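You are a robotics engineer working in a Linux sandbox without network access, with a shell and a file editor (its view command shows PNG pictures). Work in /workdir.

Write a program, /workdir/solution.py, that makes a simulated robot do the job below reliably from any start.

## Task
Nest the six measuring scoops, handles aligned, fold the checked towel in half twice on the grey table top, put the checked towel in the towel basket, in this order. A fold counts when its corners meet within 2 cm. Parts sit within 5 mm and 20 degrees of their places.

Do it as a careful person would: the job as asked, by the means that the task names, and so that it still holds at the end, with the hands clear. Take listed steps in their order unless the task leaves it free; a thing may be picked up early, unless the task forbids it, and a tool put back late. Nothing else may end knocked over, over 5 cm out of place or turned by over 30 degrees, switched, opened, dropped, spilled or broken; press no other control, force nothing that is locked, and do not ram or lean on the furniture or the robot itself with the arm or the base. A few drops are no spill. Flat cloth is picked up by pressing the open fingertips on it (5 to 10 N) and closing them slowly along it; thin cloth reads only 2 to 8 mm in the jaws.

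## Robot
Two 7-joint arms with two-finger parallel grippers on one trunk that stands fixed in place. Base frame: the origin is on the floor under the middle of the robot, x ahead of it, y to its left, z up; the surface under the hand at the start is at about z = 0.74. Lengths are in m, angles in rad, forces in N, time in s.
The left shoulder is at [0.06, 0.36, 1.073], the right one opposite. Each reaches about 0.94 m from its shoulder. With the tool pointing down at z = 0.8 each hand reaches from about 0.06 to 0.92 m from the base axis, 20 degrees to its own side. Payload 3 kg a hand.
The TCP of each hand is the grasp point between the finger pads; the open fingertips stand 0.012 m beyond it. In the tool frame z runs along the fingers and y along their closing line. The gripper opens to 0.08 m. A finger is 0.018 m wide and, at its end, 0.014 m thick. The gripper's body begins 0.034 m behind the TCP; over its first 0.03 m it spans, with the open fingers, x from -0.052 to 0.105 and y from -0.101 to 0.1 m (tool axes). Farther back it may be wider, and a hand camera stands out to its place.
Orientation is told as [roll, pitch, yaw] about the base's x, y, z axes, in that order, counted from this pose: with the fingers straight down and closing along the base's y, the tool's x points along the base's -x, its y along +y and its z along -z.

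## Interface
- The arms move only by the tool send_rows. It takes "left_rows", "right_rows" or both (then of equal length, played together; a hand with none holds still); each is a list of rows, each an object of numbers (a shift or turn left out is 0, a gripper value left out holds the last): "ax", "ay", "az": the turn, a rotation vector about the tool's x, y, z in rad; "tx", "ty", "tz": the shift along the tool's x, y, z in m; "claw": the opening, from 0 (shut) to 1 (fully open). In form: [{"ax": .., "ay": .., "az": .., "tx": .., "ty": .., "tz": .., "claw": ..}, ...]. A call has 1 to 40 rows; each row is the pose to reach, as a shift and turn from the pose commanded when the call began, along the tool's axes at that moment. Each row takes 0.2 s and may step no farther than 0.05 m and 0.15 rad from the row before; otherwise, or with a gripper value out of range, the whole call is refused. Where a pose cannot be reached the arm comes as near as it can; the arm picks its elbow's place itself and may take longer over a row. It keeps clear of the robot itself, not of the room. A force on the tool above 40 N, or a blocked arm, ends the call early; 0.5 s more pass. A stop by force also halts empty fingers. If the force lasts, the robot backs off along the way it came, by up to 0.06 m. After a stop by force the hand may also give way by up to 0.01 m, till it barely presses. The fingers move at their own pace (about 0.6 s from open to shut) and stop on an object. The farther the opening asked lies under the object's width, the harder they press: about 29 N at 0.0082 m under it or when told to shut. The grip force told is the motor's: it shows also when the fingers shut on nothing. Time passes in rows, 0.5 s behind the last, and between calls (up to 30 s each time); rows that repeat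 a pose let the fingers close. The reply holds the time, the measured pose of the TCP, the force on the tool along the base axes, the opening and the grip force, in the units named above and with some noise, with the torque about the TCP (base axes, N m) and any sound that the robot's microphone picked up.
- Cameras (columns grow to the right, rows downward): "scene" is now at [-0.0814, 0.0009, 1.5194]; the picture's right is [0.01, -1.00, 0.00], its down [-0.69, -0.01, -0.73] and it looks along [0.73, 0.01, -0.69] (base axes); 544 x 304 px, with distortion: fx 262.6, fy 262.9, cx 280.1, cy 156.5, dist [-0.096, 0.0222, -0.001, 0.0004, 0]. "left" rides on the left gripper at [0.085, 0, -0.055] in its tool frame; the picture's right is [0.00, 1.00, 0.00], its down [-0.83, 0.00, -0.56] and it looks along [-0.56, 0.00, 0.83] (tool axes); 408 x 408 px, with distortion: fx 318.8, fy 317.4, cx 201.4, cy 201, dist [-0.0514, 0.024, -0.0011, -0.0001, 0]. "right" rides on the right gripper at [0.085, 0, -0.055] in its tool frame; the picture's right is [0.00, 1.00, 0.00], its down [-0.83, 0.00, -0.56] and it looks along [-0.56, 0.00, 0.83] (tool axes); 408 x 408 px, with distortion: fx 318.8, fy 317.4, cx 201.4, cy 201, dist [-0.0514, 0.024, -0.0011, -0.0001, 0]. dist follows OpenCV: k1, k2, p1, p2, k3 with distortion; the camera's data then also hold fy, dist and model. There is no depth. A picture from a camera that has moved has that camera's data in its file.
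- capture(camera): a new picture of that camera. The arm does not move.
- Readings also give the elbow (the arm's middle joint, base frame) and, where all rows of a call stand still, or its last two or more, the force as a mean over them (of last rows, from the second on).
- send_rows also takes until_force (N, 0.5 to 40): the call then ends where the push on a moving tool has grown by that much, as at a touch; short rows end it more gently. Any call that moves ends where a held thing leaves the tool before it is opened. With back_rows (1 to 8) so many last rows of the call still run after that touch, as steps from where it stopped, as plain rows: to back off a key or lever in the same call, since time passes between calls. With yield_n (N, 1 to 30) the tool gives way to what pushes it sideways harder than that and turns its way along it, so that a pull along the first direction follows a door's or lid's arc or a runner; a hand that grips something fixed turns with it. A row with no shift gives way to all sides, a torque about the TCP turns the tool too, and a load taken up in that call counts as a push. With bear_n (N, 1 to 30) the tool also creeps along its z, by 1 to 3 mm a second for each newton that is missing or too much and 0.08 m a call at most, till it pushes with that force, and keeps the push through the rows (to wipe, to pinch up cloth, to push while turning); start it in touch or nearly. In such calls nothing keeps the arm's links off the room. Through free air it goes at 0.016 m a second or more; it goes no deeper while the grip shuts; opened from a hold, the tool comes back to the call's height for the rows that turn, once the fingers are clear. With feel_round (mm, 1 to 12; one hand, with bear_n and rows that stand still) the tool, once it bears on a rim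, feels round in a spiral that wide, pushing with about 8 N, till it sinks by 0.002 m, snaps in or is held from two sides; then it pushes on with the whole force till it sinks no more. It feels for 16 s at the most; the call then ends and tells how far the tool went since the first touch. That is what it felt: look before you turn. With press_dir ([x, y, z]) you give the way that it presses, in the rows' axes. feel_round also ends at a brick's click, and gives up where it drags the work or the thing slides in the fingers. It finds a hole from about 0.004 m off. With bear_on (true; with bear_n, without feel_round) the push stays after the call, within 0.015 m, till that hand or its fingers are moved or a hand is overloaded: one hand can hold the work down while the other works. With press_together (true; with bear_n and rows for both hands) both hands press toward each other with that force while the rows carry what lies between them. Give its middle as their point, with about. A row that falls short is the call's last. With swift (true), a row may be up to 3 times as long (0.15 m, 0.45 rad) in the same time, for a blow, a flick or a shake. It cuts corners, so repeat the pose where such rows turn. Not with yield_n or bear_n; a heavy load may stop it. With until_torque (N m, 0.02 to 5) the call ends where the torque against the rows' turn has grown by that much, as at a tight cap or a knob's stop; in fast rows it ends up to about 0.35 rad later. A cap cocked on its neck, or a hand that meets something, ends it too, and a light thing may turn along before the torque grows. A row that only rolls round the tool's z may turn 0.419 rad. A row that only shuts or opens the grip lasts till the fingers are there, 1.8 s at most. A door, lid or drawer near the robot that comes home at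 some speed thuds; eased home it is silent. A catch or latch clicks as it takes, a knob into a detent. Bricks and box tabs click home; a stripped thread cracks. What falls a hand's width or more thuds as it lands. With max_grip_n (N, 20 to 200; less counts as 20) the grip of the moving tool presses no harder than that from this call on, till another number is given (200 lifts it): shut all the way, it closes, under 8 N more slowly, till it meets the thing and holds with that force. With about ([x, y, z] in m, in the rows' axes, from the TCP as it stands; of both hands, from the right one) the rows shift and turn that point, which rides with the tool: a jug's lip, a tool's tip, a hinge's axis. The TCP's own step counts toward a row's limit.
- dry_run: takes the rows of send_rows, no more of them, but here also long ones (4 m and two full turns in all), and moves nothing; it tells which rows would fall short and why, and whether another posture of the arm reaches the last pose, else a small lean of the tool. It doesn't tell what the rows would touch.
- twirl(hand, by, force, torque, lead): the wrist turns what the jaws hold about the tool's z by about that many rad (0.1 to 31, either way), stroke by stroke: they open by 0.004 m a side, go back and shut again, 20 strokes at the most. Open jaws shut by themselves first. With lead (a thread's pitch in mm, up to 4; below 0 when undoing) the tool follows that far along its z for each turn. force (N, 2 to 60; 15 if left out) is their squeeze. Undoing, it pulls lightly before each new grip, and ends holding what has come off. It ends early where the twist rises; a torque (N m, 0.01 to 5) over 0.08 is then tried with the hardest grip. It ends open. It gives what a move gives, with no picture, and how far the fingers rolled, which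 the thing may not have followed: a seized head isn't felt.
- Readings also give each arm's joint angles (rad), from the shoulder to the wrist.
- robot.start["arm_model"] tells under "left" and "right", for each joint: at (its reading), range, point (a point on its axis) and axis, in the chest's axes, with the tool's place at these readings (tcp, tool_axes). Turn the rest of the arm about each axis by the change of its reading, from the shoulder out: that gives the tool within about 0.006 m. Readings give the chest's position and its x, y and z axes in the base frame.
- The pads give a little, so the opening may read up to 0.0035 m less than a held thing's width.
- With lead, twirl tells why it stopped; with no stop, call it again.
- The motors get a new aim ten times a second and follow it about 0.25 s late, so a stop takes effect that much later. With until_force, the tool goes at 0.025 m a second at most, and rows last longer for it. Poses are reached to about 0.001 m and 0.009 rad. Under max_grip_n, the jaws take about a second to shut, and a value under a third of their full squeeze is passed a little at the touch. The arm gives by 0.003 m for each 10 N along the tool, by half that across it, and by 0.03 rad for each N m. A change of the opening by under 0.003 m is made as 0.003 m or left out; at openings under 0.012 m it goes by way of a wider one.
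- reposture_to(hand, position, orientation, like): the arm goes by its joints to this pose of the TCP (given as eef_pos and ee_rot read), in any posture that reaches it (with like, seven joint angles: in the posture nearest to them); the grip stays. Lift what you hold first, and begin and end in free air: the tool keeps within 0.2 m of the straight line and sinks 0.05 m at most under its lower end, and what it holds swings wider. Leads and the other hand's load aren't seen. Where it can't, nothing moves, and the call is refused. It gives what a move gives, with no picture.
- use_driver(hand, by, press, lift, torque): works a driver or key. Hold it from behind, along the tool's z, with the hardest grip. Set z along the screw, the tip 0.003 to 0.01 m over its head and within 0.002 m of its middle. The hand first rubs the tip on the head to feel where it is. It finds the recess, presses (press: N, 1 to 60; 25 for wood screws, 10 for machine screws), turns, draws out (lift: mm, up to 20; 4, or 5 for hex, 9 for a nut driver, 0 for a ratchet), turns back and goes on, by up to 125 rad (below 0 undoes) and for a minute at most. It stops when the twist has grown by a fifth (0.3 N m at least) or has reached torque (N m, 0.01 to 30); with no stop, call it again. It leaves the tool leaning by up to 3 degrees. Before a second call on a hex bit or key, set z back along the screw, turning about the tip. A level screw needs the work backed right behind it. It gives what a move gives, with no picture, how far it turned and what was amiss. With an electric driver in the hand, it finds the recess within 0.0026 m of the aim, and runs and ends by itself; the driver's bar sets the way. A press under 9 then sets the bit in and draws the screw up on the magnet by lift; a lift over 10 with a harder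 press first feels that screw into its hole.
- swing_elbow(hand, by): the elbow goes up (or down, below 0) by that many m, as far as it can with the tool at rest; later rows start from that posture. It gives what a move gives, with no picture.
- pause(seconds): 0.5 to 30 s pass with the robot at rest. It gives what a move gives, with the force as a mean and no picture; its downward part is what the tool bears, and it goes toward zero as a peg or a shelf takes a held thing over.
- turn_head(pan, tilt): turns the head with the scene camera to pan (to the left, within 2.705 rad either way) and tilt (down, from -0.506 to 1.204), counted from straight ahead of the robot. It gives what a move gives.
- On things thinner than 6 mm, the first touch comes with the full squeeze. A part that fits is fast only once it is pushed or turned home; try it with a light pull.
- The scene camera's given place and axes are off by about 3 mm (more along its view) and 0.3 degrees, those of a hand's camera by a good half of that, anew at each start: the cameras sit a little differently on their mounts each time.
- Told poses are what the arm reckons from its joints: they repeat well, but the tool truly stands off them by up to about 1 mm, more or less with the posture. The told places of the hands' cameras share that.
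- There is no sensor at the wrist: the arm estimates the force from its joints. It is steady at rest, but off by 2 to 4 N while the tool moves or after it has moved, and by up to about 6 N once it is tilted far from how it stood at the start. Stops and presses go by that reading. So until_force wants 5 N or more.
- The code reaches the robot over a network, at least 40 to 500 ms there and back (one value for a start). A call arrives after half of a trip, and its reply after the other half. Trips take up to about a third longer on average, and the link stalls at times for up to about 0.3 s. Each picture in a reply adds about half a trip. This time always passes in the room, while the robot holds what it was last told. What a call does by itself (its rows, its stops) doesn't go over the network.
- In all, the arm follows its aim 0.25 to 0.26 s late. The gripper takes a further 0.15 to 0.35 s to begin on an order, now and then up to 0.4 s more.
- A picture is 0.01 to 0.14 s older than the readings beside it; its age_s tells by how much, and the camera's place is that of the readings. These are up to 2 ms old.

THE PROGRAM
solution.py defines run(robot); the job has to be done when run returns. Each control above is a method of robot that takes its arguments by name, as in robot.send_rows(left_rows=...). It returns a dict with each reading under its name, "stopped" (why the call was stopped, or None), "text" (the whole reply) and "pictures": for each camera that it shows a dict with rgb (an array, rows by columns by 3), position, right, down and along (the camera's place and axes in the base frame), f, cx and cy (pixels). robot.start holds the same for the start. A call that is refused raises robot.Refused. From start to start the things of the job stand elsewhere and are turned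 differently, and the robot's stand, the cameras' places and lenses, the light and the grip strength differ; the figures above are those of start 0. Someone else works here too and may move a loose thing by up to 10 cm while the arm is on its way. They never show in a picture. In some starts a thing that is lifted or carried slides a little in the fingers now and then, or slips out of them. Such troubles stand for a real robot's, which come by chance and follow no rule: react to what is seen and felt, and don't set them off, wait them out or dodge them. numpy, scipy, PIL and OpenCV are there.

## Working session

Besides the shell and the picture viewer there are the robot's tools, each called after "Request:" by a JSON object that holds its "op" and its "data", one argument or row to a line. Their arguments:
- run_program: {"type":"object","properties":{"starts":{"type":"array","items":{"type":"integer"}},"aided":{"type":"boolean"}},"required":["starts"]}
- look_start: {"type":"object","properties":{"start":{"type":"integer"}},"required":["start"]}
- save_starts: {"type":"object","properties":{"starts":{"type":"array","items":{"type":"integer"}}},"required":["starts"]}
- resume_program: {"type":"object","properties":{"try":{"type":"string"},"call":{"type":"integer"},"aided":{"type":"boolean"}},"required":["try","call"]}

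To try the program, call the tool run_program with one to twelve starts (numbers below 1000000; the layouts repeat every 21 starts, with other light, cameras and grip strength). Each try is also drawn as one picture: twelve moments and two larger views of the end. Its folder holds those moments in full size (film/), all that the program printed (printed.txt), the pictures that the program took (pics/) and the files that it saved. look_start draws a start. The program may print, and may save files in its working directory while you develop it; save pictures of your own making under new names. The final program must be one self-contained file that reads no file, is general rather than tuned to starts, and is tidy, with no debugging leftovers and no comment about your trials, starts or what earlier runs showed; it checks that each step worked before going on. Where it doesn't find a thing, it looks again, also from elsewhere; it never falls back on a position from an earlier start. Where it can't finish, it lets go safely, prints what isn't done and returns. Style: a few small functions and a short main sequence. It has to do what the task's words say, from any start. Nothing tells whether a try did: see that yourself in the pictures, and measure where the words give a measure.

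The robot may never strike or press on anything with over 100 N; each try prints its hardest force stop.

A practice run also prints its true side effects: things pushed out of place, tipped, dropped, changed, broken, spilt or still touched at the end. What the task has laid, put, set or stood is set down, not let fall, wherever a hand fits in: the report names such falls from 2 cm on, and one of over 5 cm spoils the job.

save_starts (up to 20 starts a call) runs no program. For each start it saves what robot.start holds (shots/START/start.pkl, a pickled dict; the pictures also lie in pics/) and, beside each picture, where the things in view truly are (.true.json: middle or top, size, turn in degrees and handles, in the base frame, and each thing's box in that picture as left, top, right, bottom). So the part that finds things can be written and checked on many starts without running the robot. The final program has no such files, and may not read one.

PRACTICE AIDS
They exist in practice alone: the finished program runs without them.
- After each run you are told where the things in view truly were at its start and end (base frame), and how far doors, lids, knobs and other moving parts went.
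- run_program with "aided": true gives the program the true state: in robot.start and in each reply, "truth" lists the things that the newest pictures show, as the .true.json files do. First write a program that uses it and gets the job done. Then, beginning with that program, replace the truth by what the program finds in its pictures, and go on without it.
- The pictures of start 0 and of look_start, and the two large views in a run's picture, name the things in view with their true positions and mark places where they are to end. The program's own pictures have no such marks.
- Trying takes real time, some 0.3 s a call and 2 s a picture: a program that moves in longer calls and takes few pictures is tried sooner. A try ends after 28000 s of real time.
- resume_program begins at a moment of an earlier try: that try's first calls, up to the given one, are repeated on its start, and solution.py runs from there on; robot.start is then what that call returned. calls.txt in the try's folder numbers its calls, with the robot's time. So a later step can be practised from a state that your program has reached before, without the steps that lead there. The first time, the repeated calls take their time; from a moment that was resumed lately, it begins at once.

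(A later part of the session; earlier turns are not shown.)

```bash
cd /workdir && cat dev/x2.py dev/xc.py dev/wrap.py dev/mk.sh dev/mock.py dev/tl.py
```

```text
def struth(rig, scoop):
    t = T(scoop.name); a = np.radians(t['yaw'])
    return np.r_[np.array(t['centre'][:2]) - rig.origin[:2] - (scoop.handle_end - scoop.radius) / 2 * heading(a), t['foot_top_z'][1] - 0.74, a]

def speek(rig, scoop, tag):
    rig.look('left'); t = T(scoop.name); p = rig.pose('left')
    rel = turned(np.array(t['centre'][:2]) - rig.origin[:2] - p[:2], -p[3])
    log('   ', scoop.name, tag, rig.robot.n, 't=%.1f' % rig.robot.t, 'z', mm(p[2]), 'rel', mm([*rel, t['centre'][2] - 0.74 - p[2]]), 'tilt', t['tilt'], 'yaw', t['yaw'], 'foot', mm(t['foot_top_z'][0] - 0.74), 'w', rig.width('left'), 'elbow', mm(rig.state['left_elbow']))

def pinch(scoop, at, depth=0.015):
    yaw = wrapped(at[3] - np.pi / 2, -0.8)
    return placing([0, 0, FINGERTIP], pose(at[:2] - (scoop.radius - 0.0025) * heading(at[3]), at[2] - depth, yaw, *(0.05 * heading(at[3]))))

def run(robot):
    rig = Rig(robot); rig.origin[0] = 0.5125
    rig.move({"left": [pose((0.04, 0.33), 0.3, 0.0)]}, opening=0.02)
    rig.look('left')
    for level, scoop in enumerate(SCOOPS):
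        if not level: continue
        for attempt in range(3):
            try:
                at = struth(rig, scoop); g = pinch(scoop, at)
                rig.move({'left': [shifted(g, z=0.07)]}, opening=0.02)
                speek(rig, scoop, 'hover')
                if T(scoop.name)['tilt'] > 10: return
                g = pinch(scoop, struth(rig, scoop))
                rig.move({'left': [shifted(g, z=0.025)]})
                expect(not rig.move({'left': [g]}, 0.01, until_force=7), 'met')
                rig.stay(['left'], [0.0], max_grip_n=30)
                speek(rig, scoop, 'shut')
                goal = struth(rig, SCOOPS[level - 1]) + [0, 0, NEST_STEP, 0]; goal[3] = np.pi / 2
                down = pinch(scoop, goal); over = shifted(down, z=0.06)
                rig.move({'left': [pose(g[:2], over[2], *g[3:])]}, 0.02)
                speek(rig, scoop, 'up')
                rig.move({'left': [(rig.pose('left') + over) / 2]}, 0.02)
                speek(rig, scoop, 'half')
                rig.move({'left': [over]}, 0.02)
                speek(rig, scoop, 'over')
                rig.move({'left': [shifted(down, z=0.013)]}, 0.005, until_force=6)
                speek(rig, scoop, 'down')
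                rig.stay(['left'], [0.014], max_grip_n=200)
                rig.rise(['left'], 0.06)
                rig.look('left')
                log('  nest', [(mm((struth(rig, s) - struth(rig, SCOOPS[0]))[:3]), T(s.name)['yaw']) for s in SCOOPS[:level + 1]])
                break
            except Trouble as e:
                print('setback', e); speek(rig, scoop, 'lost'); rig.stay(['left'], [0.02], max_grip_n=200); rig.rise(['left'], 0.06)
                rig.move({"left": [pose((0.04, 0.33), 0.3, 0.0)]}, opening=0.02); speek(rig, scoop, 'seen')
    coda(rig)


import os, re
def start_no():
    m = re.search(r'start(\d+)', os.getcwd())
    return int(m.group(1)) if m else 0

def peek(rig, tag, hand='right'):
    rig.look(hand)
    c = tcorn()
    tip = [rig.pose(h)[:3] + tool_axes(rig.pose(h)) @ [0, 0, FINGERTIP] for h in HANDS]
    if c is not None:
        log('   ', tag, rig.robot.n, 'tips', mm(tip), 'rel', mm(c[:2] - tip), 'err', mm(c[0] - c[3]), mm(c[1] - c[2]), 'far', mm(c[[3, 2], :2]), 'top', T('checked')['top_z'])

def prelude(rig):
    find_table(rig)
    rig.move({"left": [pose((0.04, 0.33), 0.3, 0.0)]})
    rig.look('left')
    return towel_lane(rig)

def coda(rig):
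    try:
        rig.robot.turn_head(pan=-2.0, tilt=-0.5)
    except Exception as e:
        pass


# ======== development wrapper ========
import builtins, pickle, inspect, traceback
np.set_printoptions(precision=4, suppress=True, linewidth=200)
def log(*a):
    with open('log.txt','a') as f: builtins.print(*a,file=f)
def print(*a): log('PRINT',*a); builtins.print(*a)
def mm(c): return np.round(np.array(c)*1000).astype(int).tolist()
class Spy:
    def __init__(s,robot):
        s.r=robot; s.start=robot.start; s.Refused=robot.Refused; s.n=0; s.k=0; s.truth={}; s.note(robot.start); s.t=0
    def note(s,r):
        for t in r.get('truth',[]) or []:
            if 'centre' in t: s.truth[t['name'].split()[0]]=t
    def where(s):
        return '>'.join(f.function for f in inspect.stack(0)[::-1] if f.function not in ('run','_run','where','call','move','play','stay','rise','look','w','persist','<listcomp>','<dictcomp>') and f.filename==__file__)
    def __getattr__(s,name):
        def call(**kw):
            r=getattr(s.r,name)(**kw); s.k+=1; wh=s.where()
            if name=='capture':
                s.n+=1; s.note(r); r2=dict(r); r2['origin']=RIG[0].origin.copy(); r2['grey']=dict(RIG[0].grey); r2['where']=wh
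                with open('v%02d_%s_%s.pkl'%(s.n,kw['camera'][0],wh.split('>')[-1]),'wb') as f: pickle.dump(r2,f)
            else:
                s.t=r['clock']
                with open('arm.txt','a') as f: builtins.print(s.k,'%.1f'%r['clock'],wh,*[np.round(r[h+k],3 if k in('_eef_pos',) else 4 if 'width' in k else 2).tolist() for h in HANDS for k in ('_eef_pos','_ee_rot','_grip_width','_force','_elbow')],file=f)
                if r.get('stopped'): log('  STOP',s.k,wh,r['stopped'][:90])
                odd=[l for l in r['text'].splitlines() if any(w in l for w in ('reach','other arm','thud','sound'))]
                if odd: log('  NOTE',s.k,wh,' | '.join(odd)[:260])
            return r
        return call
RIG=[]
def traced(name,show):
    f=globals()[name]
    def w(*a,**k):
        out=f(*a,**k)
        try: show(out,*a,**k)
        except Exception: log(traceback.format_exc())
        return out
    w.__name__=name; globals()[name]=w
def T(name): return RIG[0].robot.truth.get(name)
def tcorn():
    t=T('checked'); return None if t is None or 'own_corners' not in t else np.array(t['own_corners'])-RIG[0].origin*[0,0,1]-[0.5125,0,0]
def show_fit(out,view,scoop,guess):
    t=T(scoop.name); at,q=out; caller=inspect.stack(0)[2].function; e=''
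    if t:
        a=np.radians(t['yaw']); tr=np.r_[np.array(t['centre'][:2])-RIG[0].origin[:2]-(scoop.handle_end-scoop.radius)/2*heading(a),t['foot_top_z'][1]-0.74,a]
        e='err %s %.0f tilt %s'%(mm((at-tr)[:3]),np.degrees(wrapped(at[3]-tr[3])),t['tilt'])
    log('    fit',RIG[0].robot.n,caller,scoop.name,mm(at[:3]),'%.0f q%.2f'%(np.degrees(at[3]),q),e)
def show_flat(out,rig,outline_in,*a):
    c=tcorn(); e=''
    if c is not None and outline_in is towel_in: e='true %s top %s'%(mm(c),T('checked')['top_z'])
    log('  flat',rig.robot.n,'t=%.0f'%rig.robot.t,outline_in.__name__,mm(out),mm(distance(out,np.roll(out,1,0))),e)
def show_corner(out,rig,hand,near,*a):
    c=tcorn(); log('  corner',rig.robot.n,hand,mm(out),'expected',mm(near),'' if c is None else mm(c))
def show_step(name):
    return lambda out,rig,*a,**k: log('DONE',name,'call',rig.robot.k,'t=%.0f'%rig.robot.t,out if out is not None else '', 'w',rig.width('left'),rig.width('right'))
traced('scoop_fit',show_fit); traced('find_flat',show_flat); traced('see_corner',show_corner)
traced('find_table',lambda o,rig: log('edge',rig.origin[0]))
for _n in ('nest_scoops','fold_first','fold_second','lay_in_basket','grip_flap','towel_lane'):
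    if _n in globals(): traced(_n,show_step(_n))
traced('check_cloth',lambda o,rig,hands: log('  widths',[rig.width(h) for h in hands]))
_init=Rig.__init__
def _i(s,robot): _init(s,robot); RIG[:]=[s]
Rig.__init__=_i
_run=run
def run(robot):
    _run(Spy(robot))
#!/bin/bash
# mk.sh [extra files]: builds the development solution.py
cd /workdir; cat src/a_rig.py src/b_see.py src/c_act.py "$@" dev/wrap.py > solution.py; python3 -m py_compile solution.py && python3 -m pyflakes solution.py 2>/dev/null
"""Kinematic stand-in with scripted vision: catches crashes and row limits in src/."""
import pickle,glob,sys,os,numpy as np
from scipy.spatial.transform import Rotation as Rot
DOWN=np.diag([-1.,1,-1])
class Refused(Exception): pass
class Mock:
    Refused=Refused
    def __init__(s):
        s.start=pickle.load(open('/workdir/shots/7/start.pkl','rb')); s.r=dict(s.start); s.n=0
    def send_rows(s,**kw):
        r=dict(s.r); r['stopped']=None; r['pictures']={}; r['text']=''
        for h in ('left','right'):
            rows=kw.get(h+'_rows')
            if not rows: continue
            n=len(rows); assert 1<=n<=40,n
            p0=np.array(r[h+'_eef_pos']); R0=Rot.from_euler('xyz',r[h+'_ee_rot']).as_matrix()@DOWN; p,R=p0,R0
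            for w in rows:
                assert all(type(v) is float for v in w.values()),w
                q=p0+R0@[w.get(k,0) for k in('tx','ty','tz')]; Q=R0@Rot.from_rotvec([w.get(k,0) for k in('ax','ay','az')]).as_matrix()
                assert np.linalg.norm(q-p)<=0.05 and Rot.from_matrix(R.T@Q).magnitude()<=0.15,('step',s.n,np.linalg.norm(q-p),Rot.from_matrix(R.T@Q).magnitude())
                p,R=q,Q
                if 'claw' in w: assert 0<=w['claw']<=1; r[h+'_grip_width']=max(0.08*w['claw'],0.0175 if 'max_grip_n' in kw else 0.002)
            r[h+'_eef_pos']=p.tolist(); r[h+'_ee_rot']=Rot.from_matrix(R@DOWN).as_euler('xyz').tolist()
        r['clock']+=0.2*n+0.7; s.r=r; s.n+=1; return r
    def capture(s,camera): return dict(stopped=None,text='',pictures={camera:s.start['pictures'][camera]})
os.makedirs('/tmp/mock',exist_ok=True); os.chdir('/tmp/mock'); os.system('rm -f /tmp/mock/*')
src=open('/workdir/solution.py').read()
FAKE='''
W={s:np.array(p) for s,p in zip(SCOOPS,[(0.11,0.36,RIM_Z,1.57),(0.22,0.36,RIM_Z,1.57),(0.32,0.35,RIM_Z,1.57),(0.27,0.48,RIM_Z,-1.57),(0.16,0.49,RIM_Z,-1.57),(0.08,0.5,RIM_Z,-1.57)])}
S={'c':np.array([[.012,.261],[.054,-.16],[.369,-.139],[.327,.282]])}
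def front_edge(v): return 0.5125
def scoop_guess(v,s): return W[s].copy()
def scoop_fit(v,s,g): return np.array(g),0.8
_li=lower_into
def lower_into(rig,s,goal): W[s]=goal; return _li(rig,s,goal)
def fill(c): a=np.linspace(0,1,300)[:,None,None]; b=a.swapaxes(0,1); return (c[0]*(1-a)*(1-b)+c[1]*a*(1-b)+c[2]*a*b+c[3]*(1-a)*b).reshape(-1,2)
def towel_in(v): return fill(S['c'])
def basket_in(v): return fill(np.array([[.07,-.215],[.07,-.465],[.35,-.465],[.35,-.215]]))
def see_corner(rig,hand,near,*a,**k): return np.array(near)
_sl=slide
def slide(rig,c,g,*a,**k): _sl(rig,c,g,*a,**k); S['c']=g
_fo=fold_over
def fold_over(rig,c,*a,**k):
    _fo(rig,c,*a,**k); d=distance(c[1],c[2])/2; S['c']=np.array([[.2-d,c[0,1]],[.2-d,c[1,1]],[.2,c[1,1]],[.2,c[0,1]]])
'''
k='# ======== development wrapper'
src=src.replace(k,FAKE+k) if k in src else src+FAKE
open('/tmp/mock/s.py','w').write(src)
import runpy
m=Mock(); runpy.run_path('/tmp/mock/s.py')['run'](m); print('ok',m.n,'calls',m.r['clock'],'s')
"""tl.py run : towel errors by stage from the logs (corners relative to c2)"""
import sys,re,glob,numpy as np
for d in sorted(glob.glob('/workdir/runs/%s_start*'%sys.argv[1]),key=lambda s:int(s.split('start')[1])):
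    out=[];stage=None;last=None;w=[]
    try: L=open(d+'/log.txt').read().splitlines()
    except: continue
    def sp(c): return int(round(np.linalg.norm(c[:,None]-c[None],axis=-1).max()))
    for l in L:
        if l.startswith('DONE'): 
            n=l.split()[1]
            if n in('fold_first','fold_second'): stage=n
            if n=='grip_flap': w.append(l.split(' w ')[1])
            if n=='lay_in_basket' and last is not None: out.append('END %d %s'%(sp(last),(last-last[2])[[0,1,3]].tolist()))
        m=re.search(r'towel_in .* true (\[\[.*\]\])',l)
        if m:
            c=np.array(eval(m.group(1))); last=c
            if stage=='fold_first': out.append('F1 %s %s'%((c[0]-c[3])[:2].tolist(),(c[1]-c[2])[:2].tolist()))
            if stage=='fold_second': out.append('F2 %d %s'%(sp(c),(c-c[2])[[0,1,3],:2].tolist()))
            stage=None
    print(d.split('start')[1],' | '.join(out).replace(', ',','),'w',w[-1:] )
```

```bash
cd /workdir && ls runs | tail -15 && cat runs/030_start*/log.txt | head -80 && ls runs/030_start$(ls runs | grep 030 | head -1 | sed 's/.*start//') | head -60; cat dev/pm.py dev/om.py dev/ev.py
```

```text
029_start47
029_start48
029_start49
029_start50
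029_start51
029_start52
029_start53
029_start54
029_start55
030_start24
030_start41
030_start44
030_start47
030_start49
030_start52
    orange hover 2 t=3.9 z 121 rel [1, 62, -92] tilt 0 yaw 90.0 foot 4 w 0.0203 elbow [320, 311, 1265]
    orange shut 3 t=8.6 z 50 rel [-1, 62, -21] tilt 0 yaw 91.0 foot 4 w 0.0034 elbow [341, 306, 1230]
    orange up 4 t=10.3 z 115 rel [-1, 61, -21] tilt 0 yaw 92.0 foot 69 w 0.0036 elbow [321, 310, 1263]
    orange half 5 t=11.9 z 115 rel [-1, 61, -21] tilt 0 yaw 92.0 foot 69 w 0.0036 elbow [291, 314, 1299]
    orange over 6 t=13.5 z 115 rel [-1, 62, -21] tilt 0 yaw 92.0 foot 68 w 0.0036 elbow [260, 318, 1327]
    orange down 7 t=16.4 z 68 rel [0, 62, -22] tilt 0 yaw 91.0 foot 21 w 0.0036 elbow [285, 312, 1305]
  nest [([0, 0, 0], 90.0), ([-1, 3, 4], 91.0)]
    yellow hover 9 t=21.5 z 122 rel [0, 57, -93] tilt 0 yaw 90.0 foot 4 w 0.0196 elbow [372, 303, 1150]
    yellow shut 10 t=26.7 z 51 rel [-1, 58, -22] tilt 0 yaw 90.0 foot 4 w 0.0036 elbow [379, 301, 1109]
    yellow up 11 t=28.5 z 119 rel [-1, 58, -22] tilt 1 yaw 89.0 foot 71 w 0.0036 elbow [373, 303, 1146]
    yellow half 12 t=30.6 z 118 rel [0, 58, -21] tilt 1 yaw 90.0 foot 71 w 0.0036 elbow [317, 311, 1269]
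    yellow over 13 t=32.9 z 118 rel [0, 58, -22] tilt 0 yaw 90.0 foot 71 w 0.0036 elbow [258, 318, 1329]
    yellow down 14 t=35.8 z 72 rel [-1, 58, -22] tilt 0 yaw 90.0 foot 25 w 0.0036 elbow [282, 312, 1308]
  nest [([0, 0, 0], 90.0), ([-1, 3, 4], 91.0), ([-2, 5, 8], 89.0)]
    purple hover 16 t=45.2 z 120 rel [-1, 53, -91] tilt 0 yaw -90.0 foot 4 w 0.0196 elbow [336, 459, 1218]
    purple shut 17 t=50.7 z 49 rel [1, 53, -20] tilt 0 yaw -91.0 foot 4 w 0.0038 elbow [352, 459, 1180]
    purple up 18 t=52.4 z 122 rel [0, 52, -20] tilt 0 yaw -91.0 foot 77 w 0.0038 elbow [335, 458, 1219]
    purple half 19 t=56.0 z 123 rel [-1, 51, -23] tilt 3 yaw -1.0 foot 73 w 0.0038 elbow [298, 387, 1295]
    purple over 20 t=59.7 z 123 rel [0, 54, -23] tilt 0 yaw 89.0 foot 75 w 0.0038 elbow [254, 320, 1333]
    purple down 21 t=62.6 z 75 rel [0, 54, -22] tilt 1 yaw 89.0 foot 28 w 0.0038 elbow [278, 314, 1311]
  nest [([0, 0, 0], 90.0), ([-1, 3, 4], 91.0), ([-2, 5, 8], 89.0), ([-2, 7, 11], 91.0)]
    red hover 23 t=71.7 z 121 rel [-1, 49, -92] tilt 0 yaw -90.0 foot 4 w 0.0196 elbow [274, 458, 1300]
    red shut 24 t=77.3 z 49 rel [4, 48, -20] tilt 0 yaw -96.0 foot 4 w 0.0041 elbow [303, 468, 1262]
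    red up 25 t=79.1 z 126 rel [4, 49, -20] tilt 0 yaw -96.0 foot 81 w 0.0041 elbow [272, 459, 1301]
    red half 26 t=82.7 z 126 rel [4, 47, -24] tilt 3 yaw -10.0 foot 75 w 0.0041 elbow [266, 384, 1325]
    red over 27 t=86.2 z 125 rel [4, 50, -20] tilt 0 yaw 80.0 foot 80 w 0.0041 elbow [253, 322, 1334]
    red down 28 t=89.2 z 79 rel [4, 49, -21] tilt 0 yaw 81.0 foot 33 w 0.0041 elbow [277, 316, 1313]
  nest [([0, 0, 0], 90.0), ([-1, 3, 4], 91.0), ([-2, 5, 8], 89.0), ([-2, 7, 11], 91.0), ([-1, 7, 15], 81.0)]
    blue hover 30 t=98.1 z 120 rel [-1, 45, -92] tilt 0 yaw -90.0 foot 4 w 0.0202 elbow [224, 435, 1345]
    blue shut 31 t=103.5 z 50 rel [1, 44, -21] tilt 0 yaw -92.0 foot 4 w 0.0052 elbow [265, 454, 1309]
    blue up 32 t=105.4 z 130 rel [1, 44, -21] tilt 1 yaw -92.0 foot 84 w 0.0052 elbow [218, 433, 1349]
    blue half 33 t=109.0 z 130 rel [0, 43, -24] tilt 3 yaw -2.0 foot 79 w 0.0052 elbow [236, 380, 1347]
    blue over 34 t=112.7 z 130 rel [1, 45, -22] tilt 0 yaw 88.0 foot 84 w 0.0052 elbow [250, 326, 1336]
    blue down 35 t=115.7 z 83 rel [0, 46, -22] tilt 0 yaw 88.0 foot 36 w 0.0052 elbow [275, 321, 1316]
  nest [([0, 0, 0], 90.0), ([-1, 3, 4], 91.0), ([-2, 5, 8], 89.0), ([-2, 7, 11], 91.0), ([-1, 7, 15], 81.0), ([-3, 9, 19], 89.0)]
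    orange hover 2 t=4.8 z 121 rel [1, 61, -92] tilt 0 yaw 90.0 foot 4 w 0.0197 elbow [316, 359, 1276]
    orange shut 3 t=10.2 z 51 rel [0, 61, -22] tilt 0 yaw 89.0 foot 4 w 0.0036 elbow [341, 359, 1240]
    orange up 4 t=12.0 z 115 rel [0, 61, -22] tilt 0 yaw 90.0 foot 68 w 0.0036 elbow [318, 358, 1273]
    orange half 5 t=13.7 z 114 rel [0, 61, -21] tilt 0 yaw 90.0 foot 68 w 0.0036 elbow [288, 360, 1307]
    orange over 6 t=15.3 z 115 rel [0, 61, -22] tilt 0 yaw 90.0 foot 67 w 0.0036 elbow [256, 360, 1334]
    orange down 7 t=18.3 z 68 rel [0, 61, -22] tilt 0 yaw 90.0 foot 21 w 0.0036 elbow [282, 359, 1312]
  nest [([0, 0, 0], 90.0), ([-1, -1, 4], 90.0)]
    yellow hover 9 t=23.7 z 121 rel [0, 59, -92] tilt 0 yaw 90.0 foot 4 w 0.0204 elbow [371, 349, 1172]
    yellow shut 10 t=28.1 z 51 rel [0, 57, -22] tilt 1 yaw 90.0 foot 4 w 0.0036 elbow [380, 348, 1135]
    yellow up 11 t=29.9 z 117 rel [0, 57, -21] tilt 0 yaw 90.0 foot 71 w 0.0036 elbow [371, 350, 1173]
    yellow half 12 t=32.1 z 118 rel [-1, 57, -21] tilt 0 yaw 90.0 foot 72 w 0.0036 elbow [314, 363, 1278]
    yellow over 13 t=34.4 z 119 rel [-1, 57, -23] tilt 0 yaw 94.0 foot 71 w 0.0034 elbow [253, 363, 1337]
    yellow down 14 t=37.4 z 72 rel [-1, 57, -23] tilt 0 yaw 94.0 foot 24 w 0.0034 elbow [280, 364, 1315]
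  nest [([0, 0, 0], 90.0), ([-1, -1, 4], 90.0), ([1, 0, 8], 94.0)]
    purple hover 16 t=46.6 z 122 rel [-1, 53, -93] tilt 0 yaw -90.0 foot 4 w 0.0204 elbow [327, 498, 1201]
    purple shut 17 t=51.1 z 50 rel [0, 53, -21] tilt 1 yaw -90.0 foot 4 w 0.0036 elbow [341, 500, 1162]
    purple up 18 t=52.9 z 123 rel [-1, 54, -21] tilt 1 yaw -90.0 foot 77 w 0.0036 elbow [328, 500, 1198]
    purple half 19 t=56.7 z 123 rel [0, 52, -24] tilt 3 yaw 0.0 foot 72 w 0.0036 elbow [293, 437, 1289]
    purple over 20 t=60.4 z 122 rel [0, 53, -20] tilt 1 yaw 90.0 foot 77 w 0.0036 elbow [252, 362, 1337]
    purple down 21 t=63.4 z 76 rel [0, 53, -21] tilt 1 yaw 90.0 foot 30 w 0.0036 elbow [278, 362, 1316]
  nest [([0, 0, 0], 90.0), ([-1, -1, 4], 90.0), ([1, 0, 8], 94.0), ([2, 2, 11], 90.0)]
    red hover 23 t=72.7 z 120 rel [0, 49, -91] tilt 0 yaw -90.0 foot 4 w 0.0197 elbow [261, 510, 1282]
    red shut 24 t=77.1 z 49 rel [1, 49, -20] tilt 0 yaw -93.0 foot 4 w 0.0043 elbow [286, 521, 1245]
    red up 25 t=78.9 z 125 rel [1, 49, -20] tilt 1 yaw -93.0 foot 80 w 0.0043 elbow [259, 508, 1285]
    red half 26 t=82.6 z 126 rel [2, 48, -23] tilt 3 yaw -3.0 foot 76 w 0.0043 elbow [260, 429, 1322]
    red over 27 t=86.1 z 126 rel [1, 49, -21] tilt 0 yaw 87.0 foot 80 w 0.0043 elbow [250, 364, 1338]
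    red down 28 t=89.2 z 79 rel [1, 49, -21] tilt 0 yaw 87.0 foot 33 w 0.0043 elbow [277, 364, 1317]
  nest [([0, 0, 0], 90.0), ([-1, -1, 4], 90.0), ([1, 0, 8], 94.0), ([2, 2, 11], 90.0), ([3, 2, 15], 87.0)]
    blue hover 30 t=98.5 z 121 rel [-1, 46, -93] tilt 0 yaw -90.0 foot 4 w 0.0202 elbow [214, 484, 1333]
    blue shut 31 t=103.0 z 50 rel [0, 45, -21] tilt 0 yaw -90.0 foot 4 w 0.0053 elbow [247, 507, 1296]
    blue up 32 t=104.8 z 130 rel [0, 45, -22] tilt 0 yaw -91.0 foot 83 w 0.0053 elbow [210, 482, 1336]
    blue half 33 t=108.5 z 130 rel [1, 44, -24] tilt 3 yaw -1.0 foot 80 w 0.0053 elbow [232, 421, 1344]
    blue over 34 t=112.2 z 129 rel [0, 45, -22] tilt 0 yaw 90.0 foot 82 w 0.0053 elbow [250, 365, 1339]
    blue down 35 t=115.2 z 83 rel [0, 46, -22] tilt 0 yaw 90.0 foot 36 w 0.0053 elbow [274, 366, 1319]
  nest [([0, 0, 0], 90.0), ([-1, -1, 4], 90.0), ([1, 0, 8], 94.0), ([2, 2, 11], 90.0), ([3, 2, 15], 87.0), ([2, 3, 19], 90.0)]
    orange hover 2 t=4.4 z 122 rel [0, 61, -93] tilt 0 yaw 90.0 foot 4 w 0.0204 elbow [322, 290, 1255]
    orange shut 3 t=9.5 z 49 rel [0, 60, -20] tilt 0 yaw 90.0 foot 4 w 0.0034 elbow [342, 284, 1219]
    orange up 4 t=11.5 z 115 rel [0, 61, -20] tilt 0 yaw 90.0 foot 69 w 0.0036 elbow [323, 289, 1253]
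    orange half 5 t=13.3 z 115 rel [0, 60, -21] tilt 0 yaw 90.0 foot 69 w 0.0036 elbow [294, 293, 1291]
    orange over 6 t=15.1 z 115 rel [0, 61, -20] tilt 0 yaw 90.0 foot 69 w 0.0036 elbow [263, 297, 1321]
    orange down 7 t=18.4 z 68 rel [0, 60, -21] tilt 0 yaw 90.0 foot 21 w 0.0036 elbow [286, 291, 1298]
  nest [([0, 0, 0], 90.0), ([0, -1, 4], 90.0)]
    yellow hover 9 t=24.6 z 122 rel [-1, 57, -93] tilt 0 yaw 90.0 foot 4 w 0.0196 elbow [373, 280, 1119]
    yellow shut 10 t=29.7 z 51 rel [0, 57, -22] tilt 0 yaw 90.0 foot 5 w 0.0034 elbow [377, 280, 1068]
    yellow up 11 t=31.7 z 118 rel [0, 57, -21] tilt 1 yaw 91.0 foot 72 w 0.0036 elbow [374, 280, 1114]
arm.txt
calls.txt
film
film.png
log.txt
pics
printed.txt
solution.py
v01_l_.pkl
v02_l_speek.pkl
v03_l_speek.pkl
v04_l_speek.pkl
v05_l_speek.pkl
v06_l_speek.pkl
v07_l_speek.pkl
v08_l_.pkl
v09_l_speek.pkl
v10_l_speek.pkl
v11_l_speek.pkl
v12_l_speek.pkl
v13_l_speek.pkl
v14_l_speek.pkl
v15_l_.pkl
v16_l_speek.pkl
v17_l_speek.pkl
v18_l_speek.pkl
v19_l_speek.pkl
v20_l_speek.pkl
v21_l_speek.pkl
v22_l_.pkl
v23_l_speek.pkl
v24_l_speek.pkl
v25_l_speek.pkl
v26_l_speek.pkl
v27_l_speek.pkl
v28_l_speek.pkl
v29_l_.pkl
v30_l_speek.pkl
v31_l_speek.pkl
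v32_l_speek.pkl
v33_l_speek.pkl
v34_l_speek.pkl
v35_l_speek.pkl
v36_l_.pkl
"""pm.py out cols scale pkl...  montage of pickled pictures"""
import sys,cv2,numpy as np
sys.path.insert(0,'/workdir/dev')
from cam import *
def montage(ims,cols,out,labels=None):
    h=max(i.shape[0] for i in ims); w=max(i.shape[1] for i in ims)
    rows=(len(ims)+cols-1)//cols
    M=np.zeros((rows*h,cols*w,3),np.uint8)
    for k,i in enumerate(ims):
        if i.ndim==2: i=np.dstack([i]*3)
        i=np.ascontiguousarray(i.astype(np.uint8))
        if labels: cv2.putText(i,labels[k],(3,12),0,0.42,(255,255,255),3); cv2.putText(i,labels[k],(3,12),0,0.42,(0,0,0),1)
        M[k//cols*h:k//cols*h+i.shape[0],k%cols*w:k%cols*w+i.shape[1]]=i
    cv2.imwrite(out,M[:,:,::-1])
if __name__=='__main__':
    s=float(sys.argv[3]); fs=sys.argv[4:]
    montage([cv2.resize(load(f)[1]['rgb'],None,fx=s,fy=s,interpolation=cv2.INTER_AREA if s<1 else cv2.INTER_CUBIC) for f in fs],int(sys.argv[2]),sys.argv[1],[f.split('start')[-1][:-4] for f in fs])
"""om.py out cols res x0 x1 dy pkl...  ortho montage with true corners (table frame x0..x1, +-dy round the towel)"""
import sys,cv2,numpy as np
sys.path.insert(0,'/workdir/dev')
from pm import *
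res,x0,x1,dy=map(float,sys.argv[3:7]); ims=[]
for f in sys.argv[7:]:
    r,p=load(f); t=[t for t in r.get('truth',[]) if t['name'].startswith('checked')]
    y=t[0]['centre'][1] if t else p['position'][1]
    o=ortho(p,x0+.5125,x1+.5125,y-dy,y+dy,0.742,res).astype(np.float32); o=np.ascontiguousarray(np.clip(o*190/np.percentile(o,95),0,255).astype(np.uint8))
    for k,c in enumerate(t[0]['own_corners'] if t else []): cv2.circle(o,(int((y+dy-c[1])/res),int((x1+.5125-c[0])/res)),2,[(255,0,0),(255,255,0),(0,0,255),(255,0,255)][k],-1)
    ims.append(o)
montage(ims,int(sys.argv[2]),sys.argv[1],[f.split('start')[-1][:-4] for f in sys.argv[7:]])
import sys,glob,time
sys.path.insert(0,'/workdir/dev')
from pm import montage
import pickle
exec(open('/workdir/src/a_rig.py').read()+open('/workdir/src/b_see.py').read())
np.set_printoptions(precision=4,suppress=True,linewidth=170)
O=np.array([0.5125,0,0.74])
def mm(c): return np.round(np.array(c)*1000).astype(int).tolist()
def ld(f,grey=None,O=O):
    r=pickle.load(open(glob.glob(f)[0],'rb')); p=list(r['pictures'].values())[0]
    v=View(p,O,np.eye(3)); v.g=v.table_grey() if grey is None else grey; v.rgb/=v.g
    return v,{t['name'].split()[0]:t for t in r.get('truth',[])}
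def strue(T,s):
    t=T.get(s.name)
    if t is None: return None
    a=np.radians(t['yaw']); return np.r_[t['centre'][:2]-O[:2]-(s.handle_end-s.radius)/2*heading(a),t['foot_top_z'][1]-0.74,a]
def serr(at,tr): return '(%.1f %.1f %.1f %.1f)'%(*(1000*(at-tr)[:3]),np.degrees(wrapped(at[3]-tr[3])))
```

```bash
cd /workdir && R=runs/030_start24 && python3 dev/pm.py /tmp/m.png 4 1 $R/v02* $R/v06* $R/v08* $R/v09* $R/v13* $R/v15* $R/v16* $R/v20* $R/v22* $R/v30* $R/v34* $R/v36*; python3 dev/pm.py /tmp/m2.png 2 2 $R/v01* runs/030_start41/v01*
```

```text
(no output)
```

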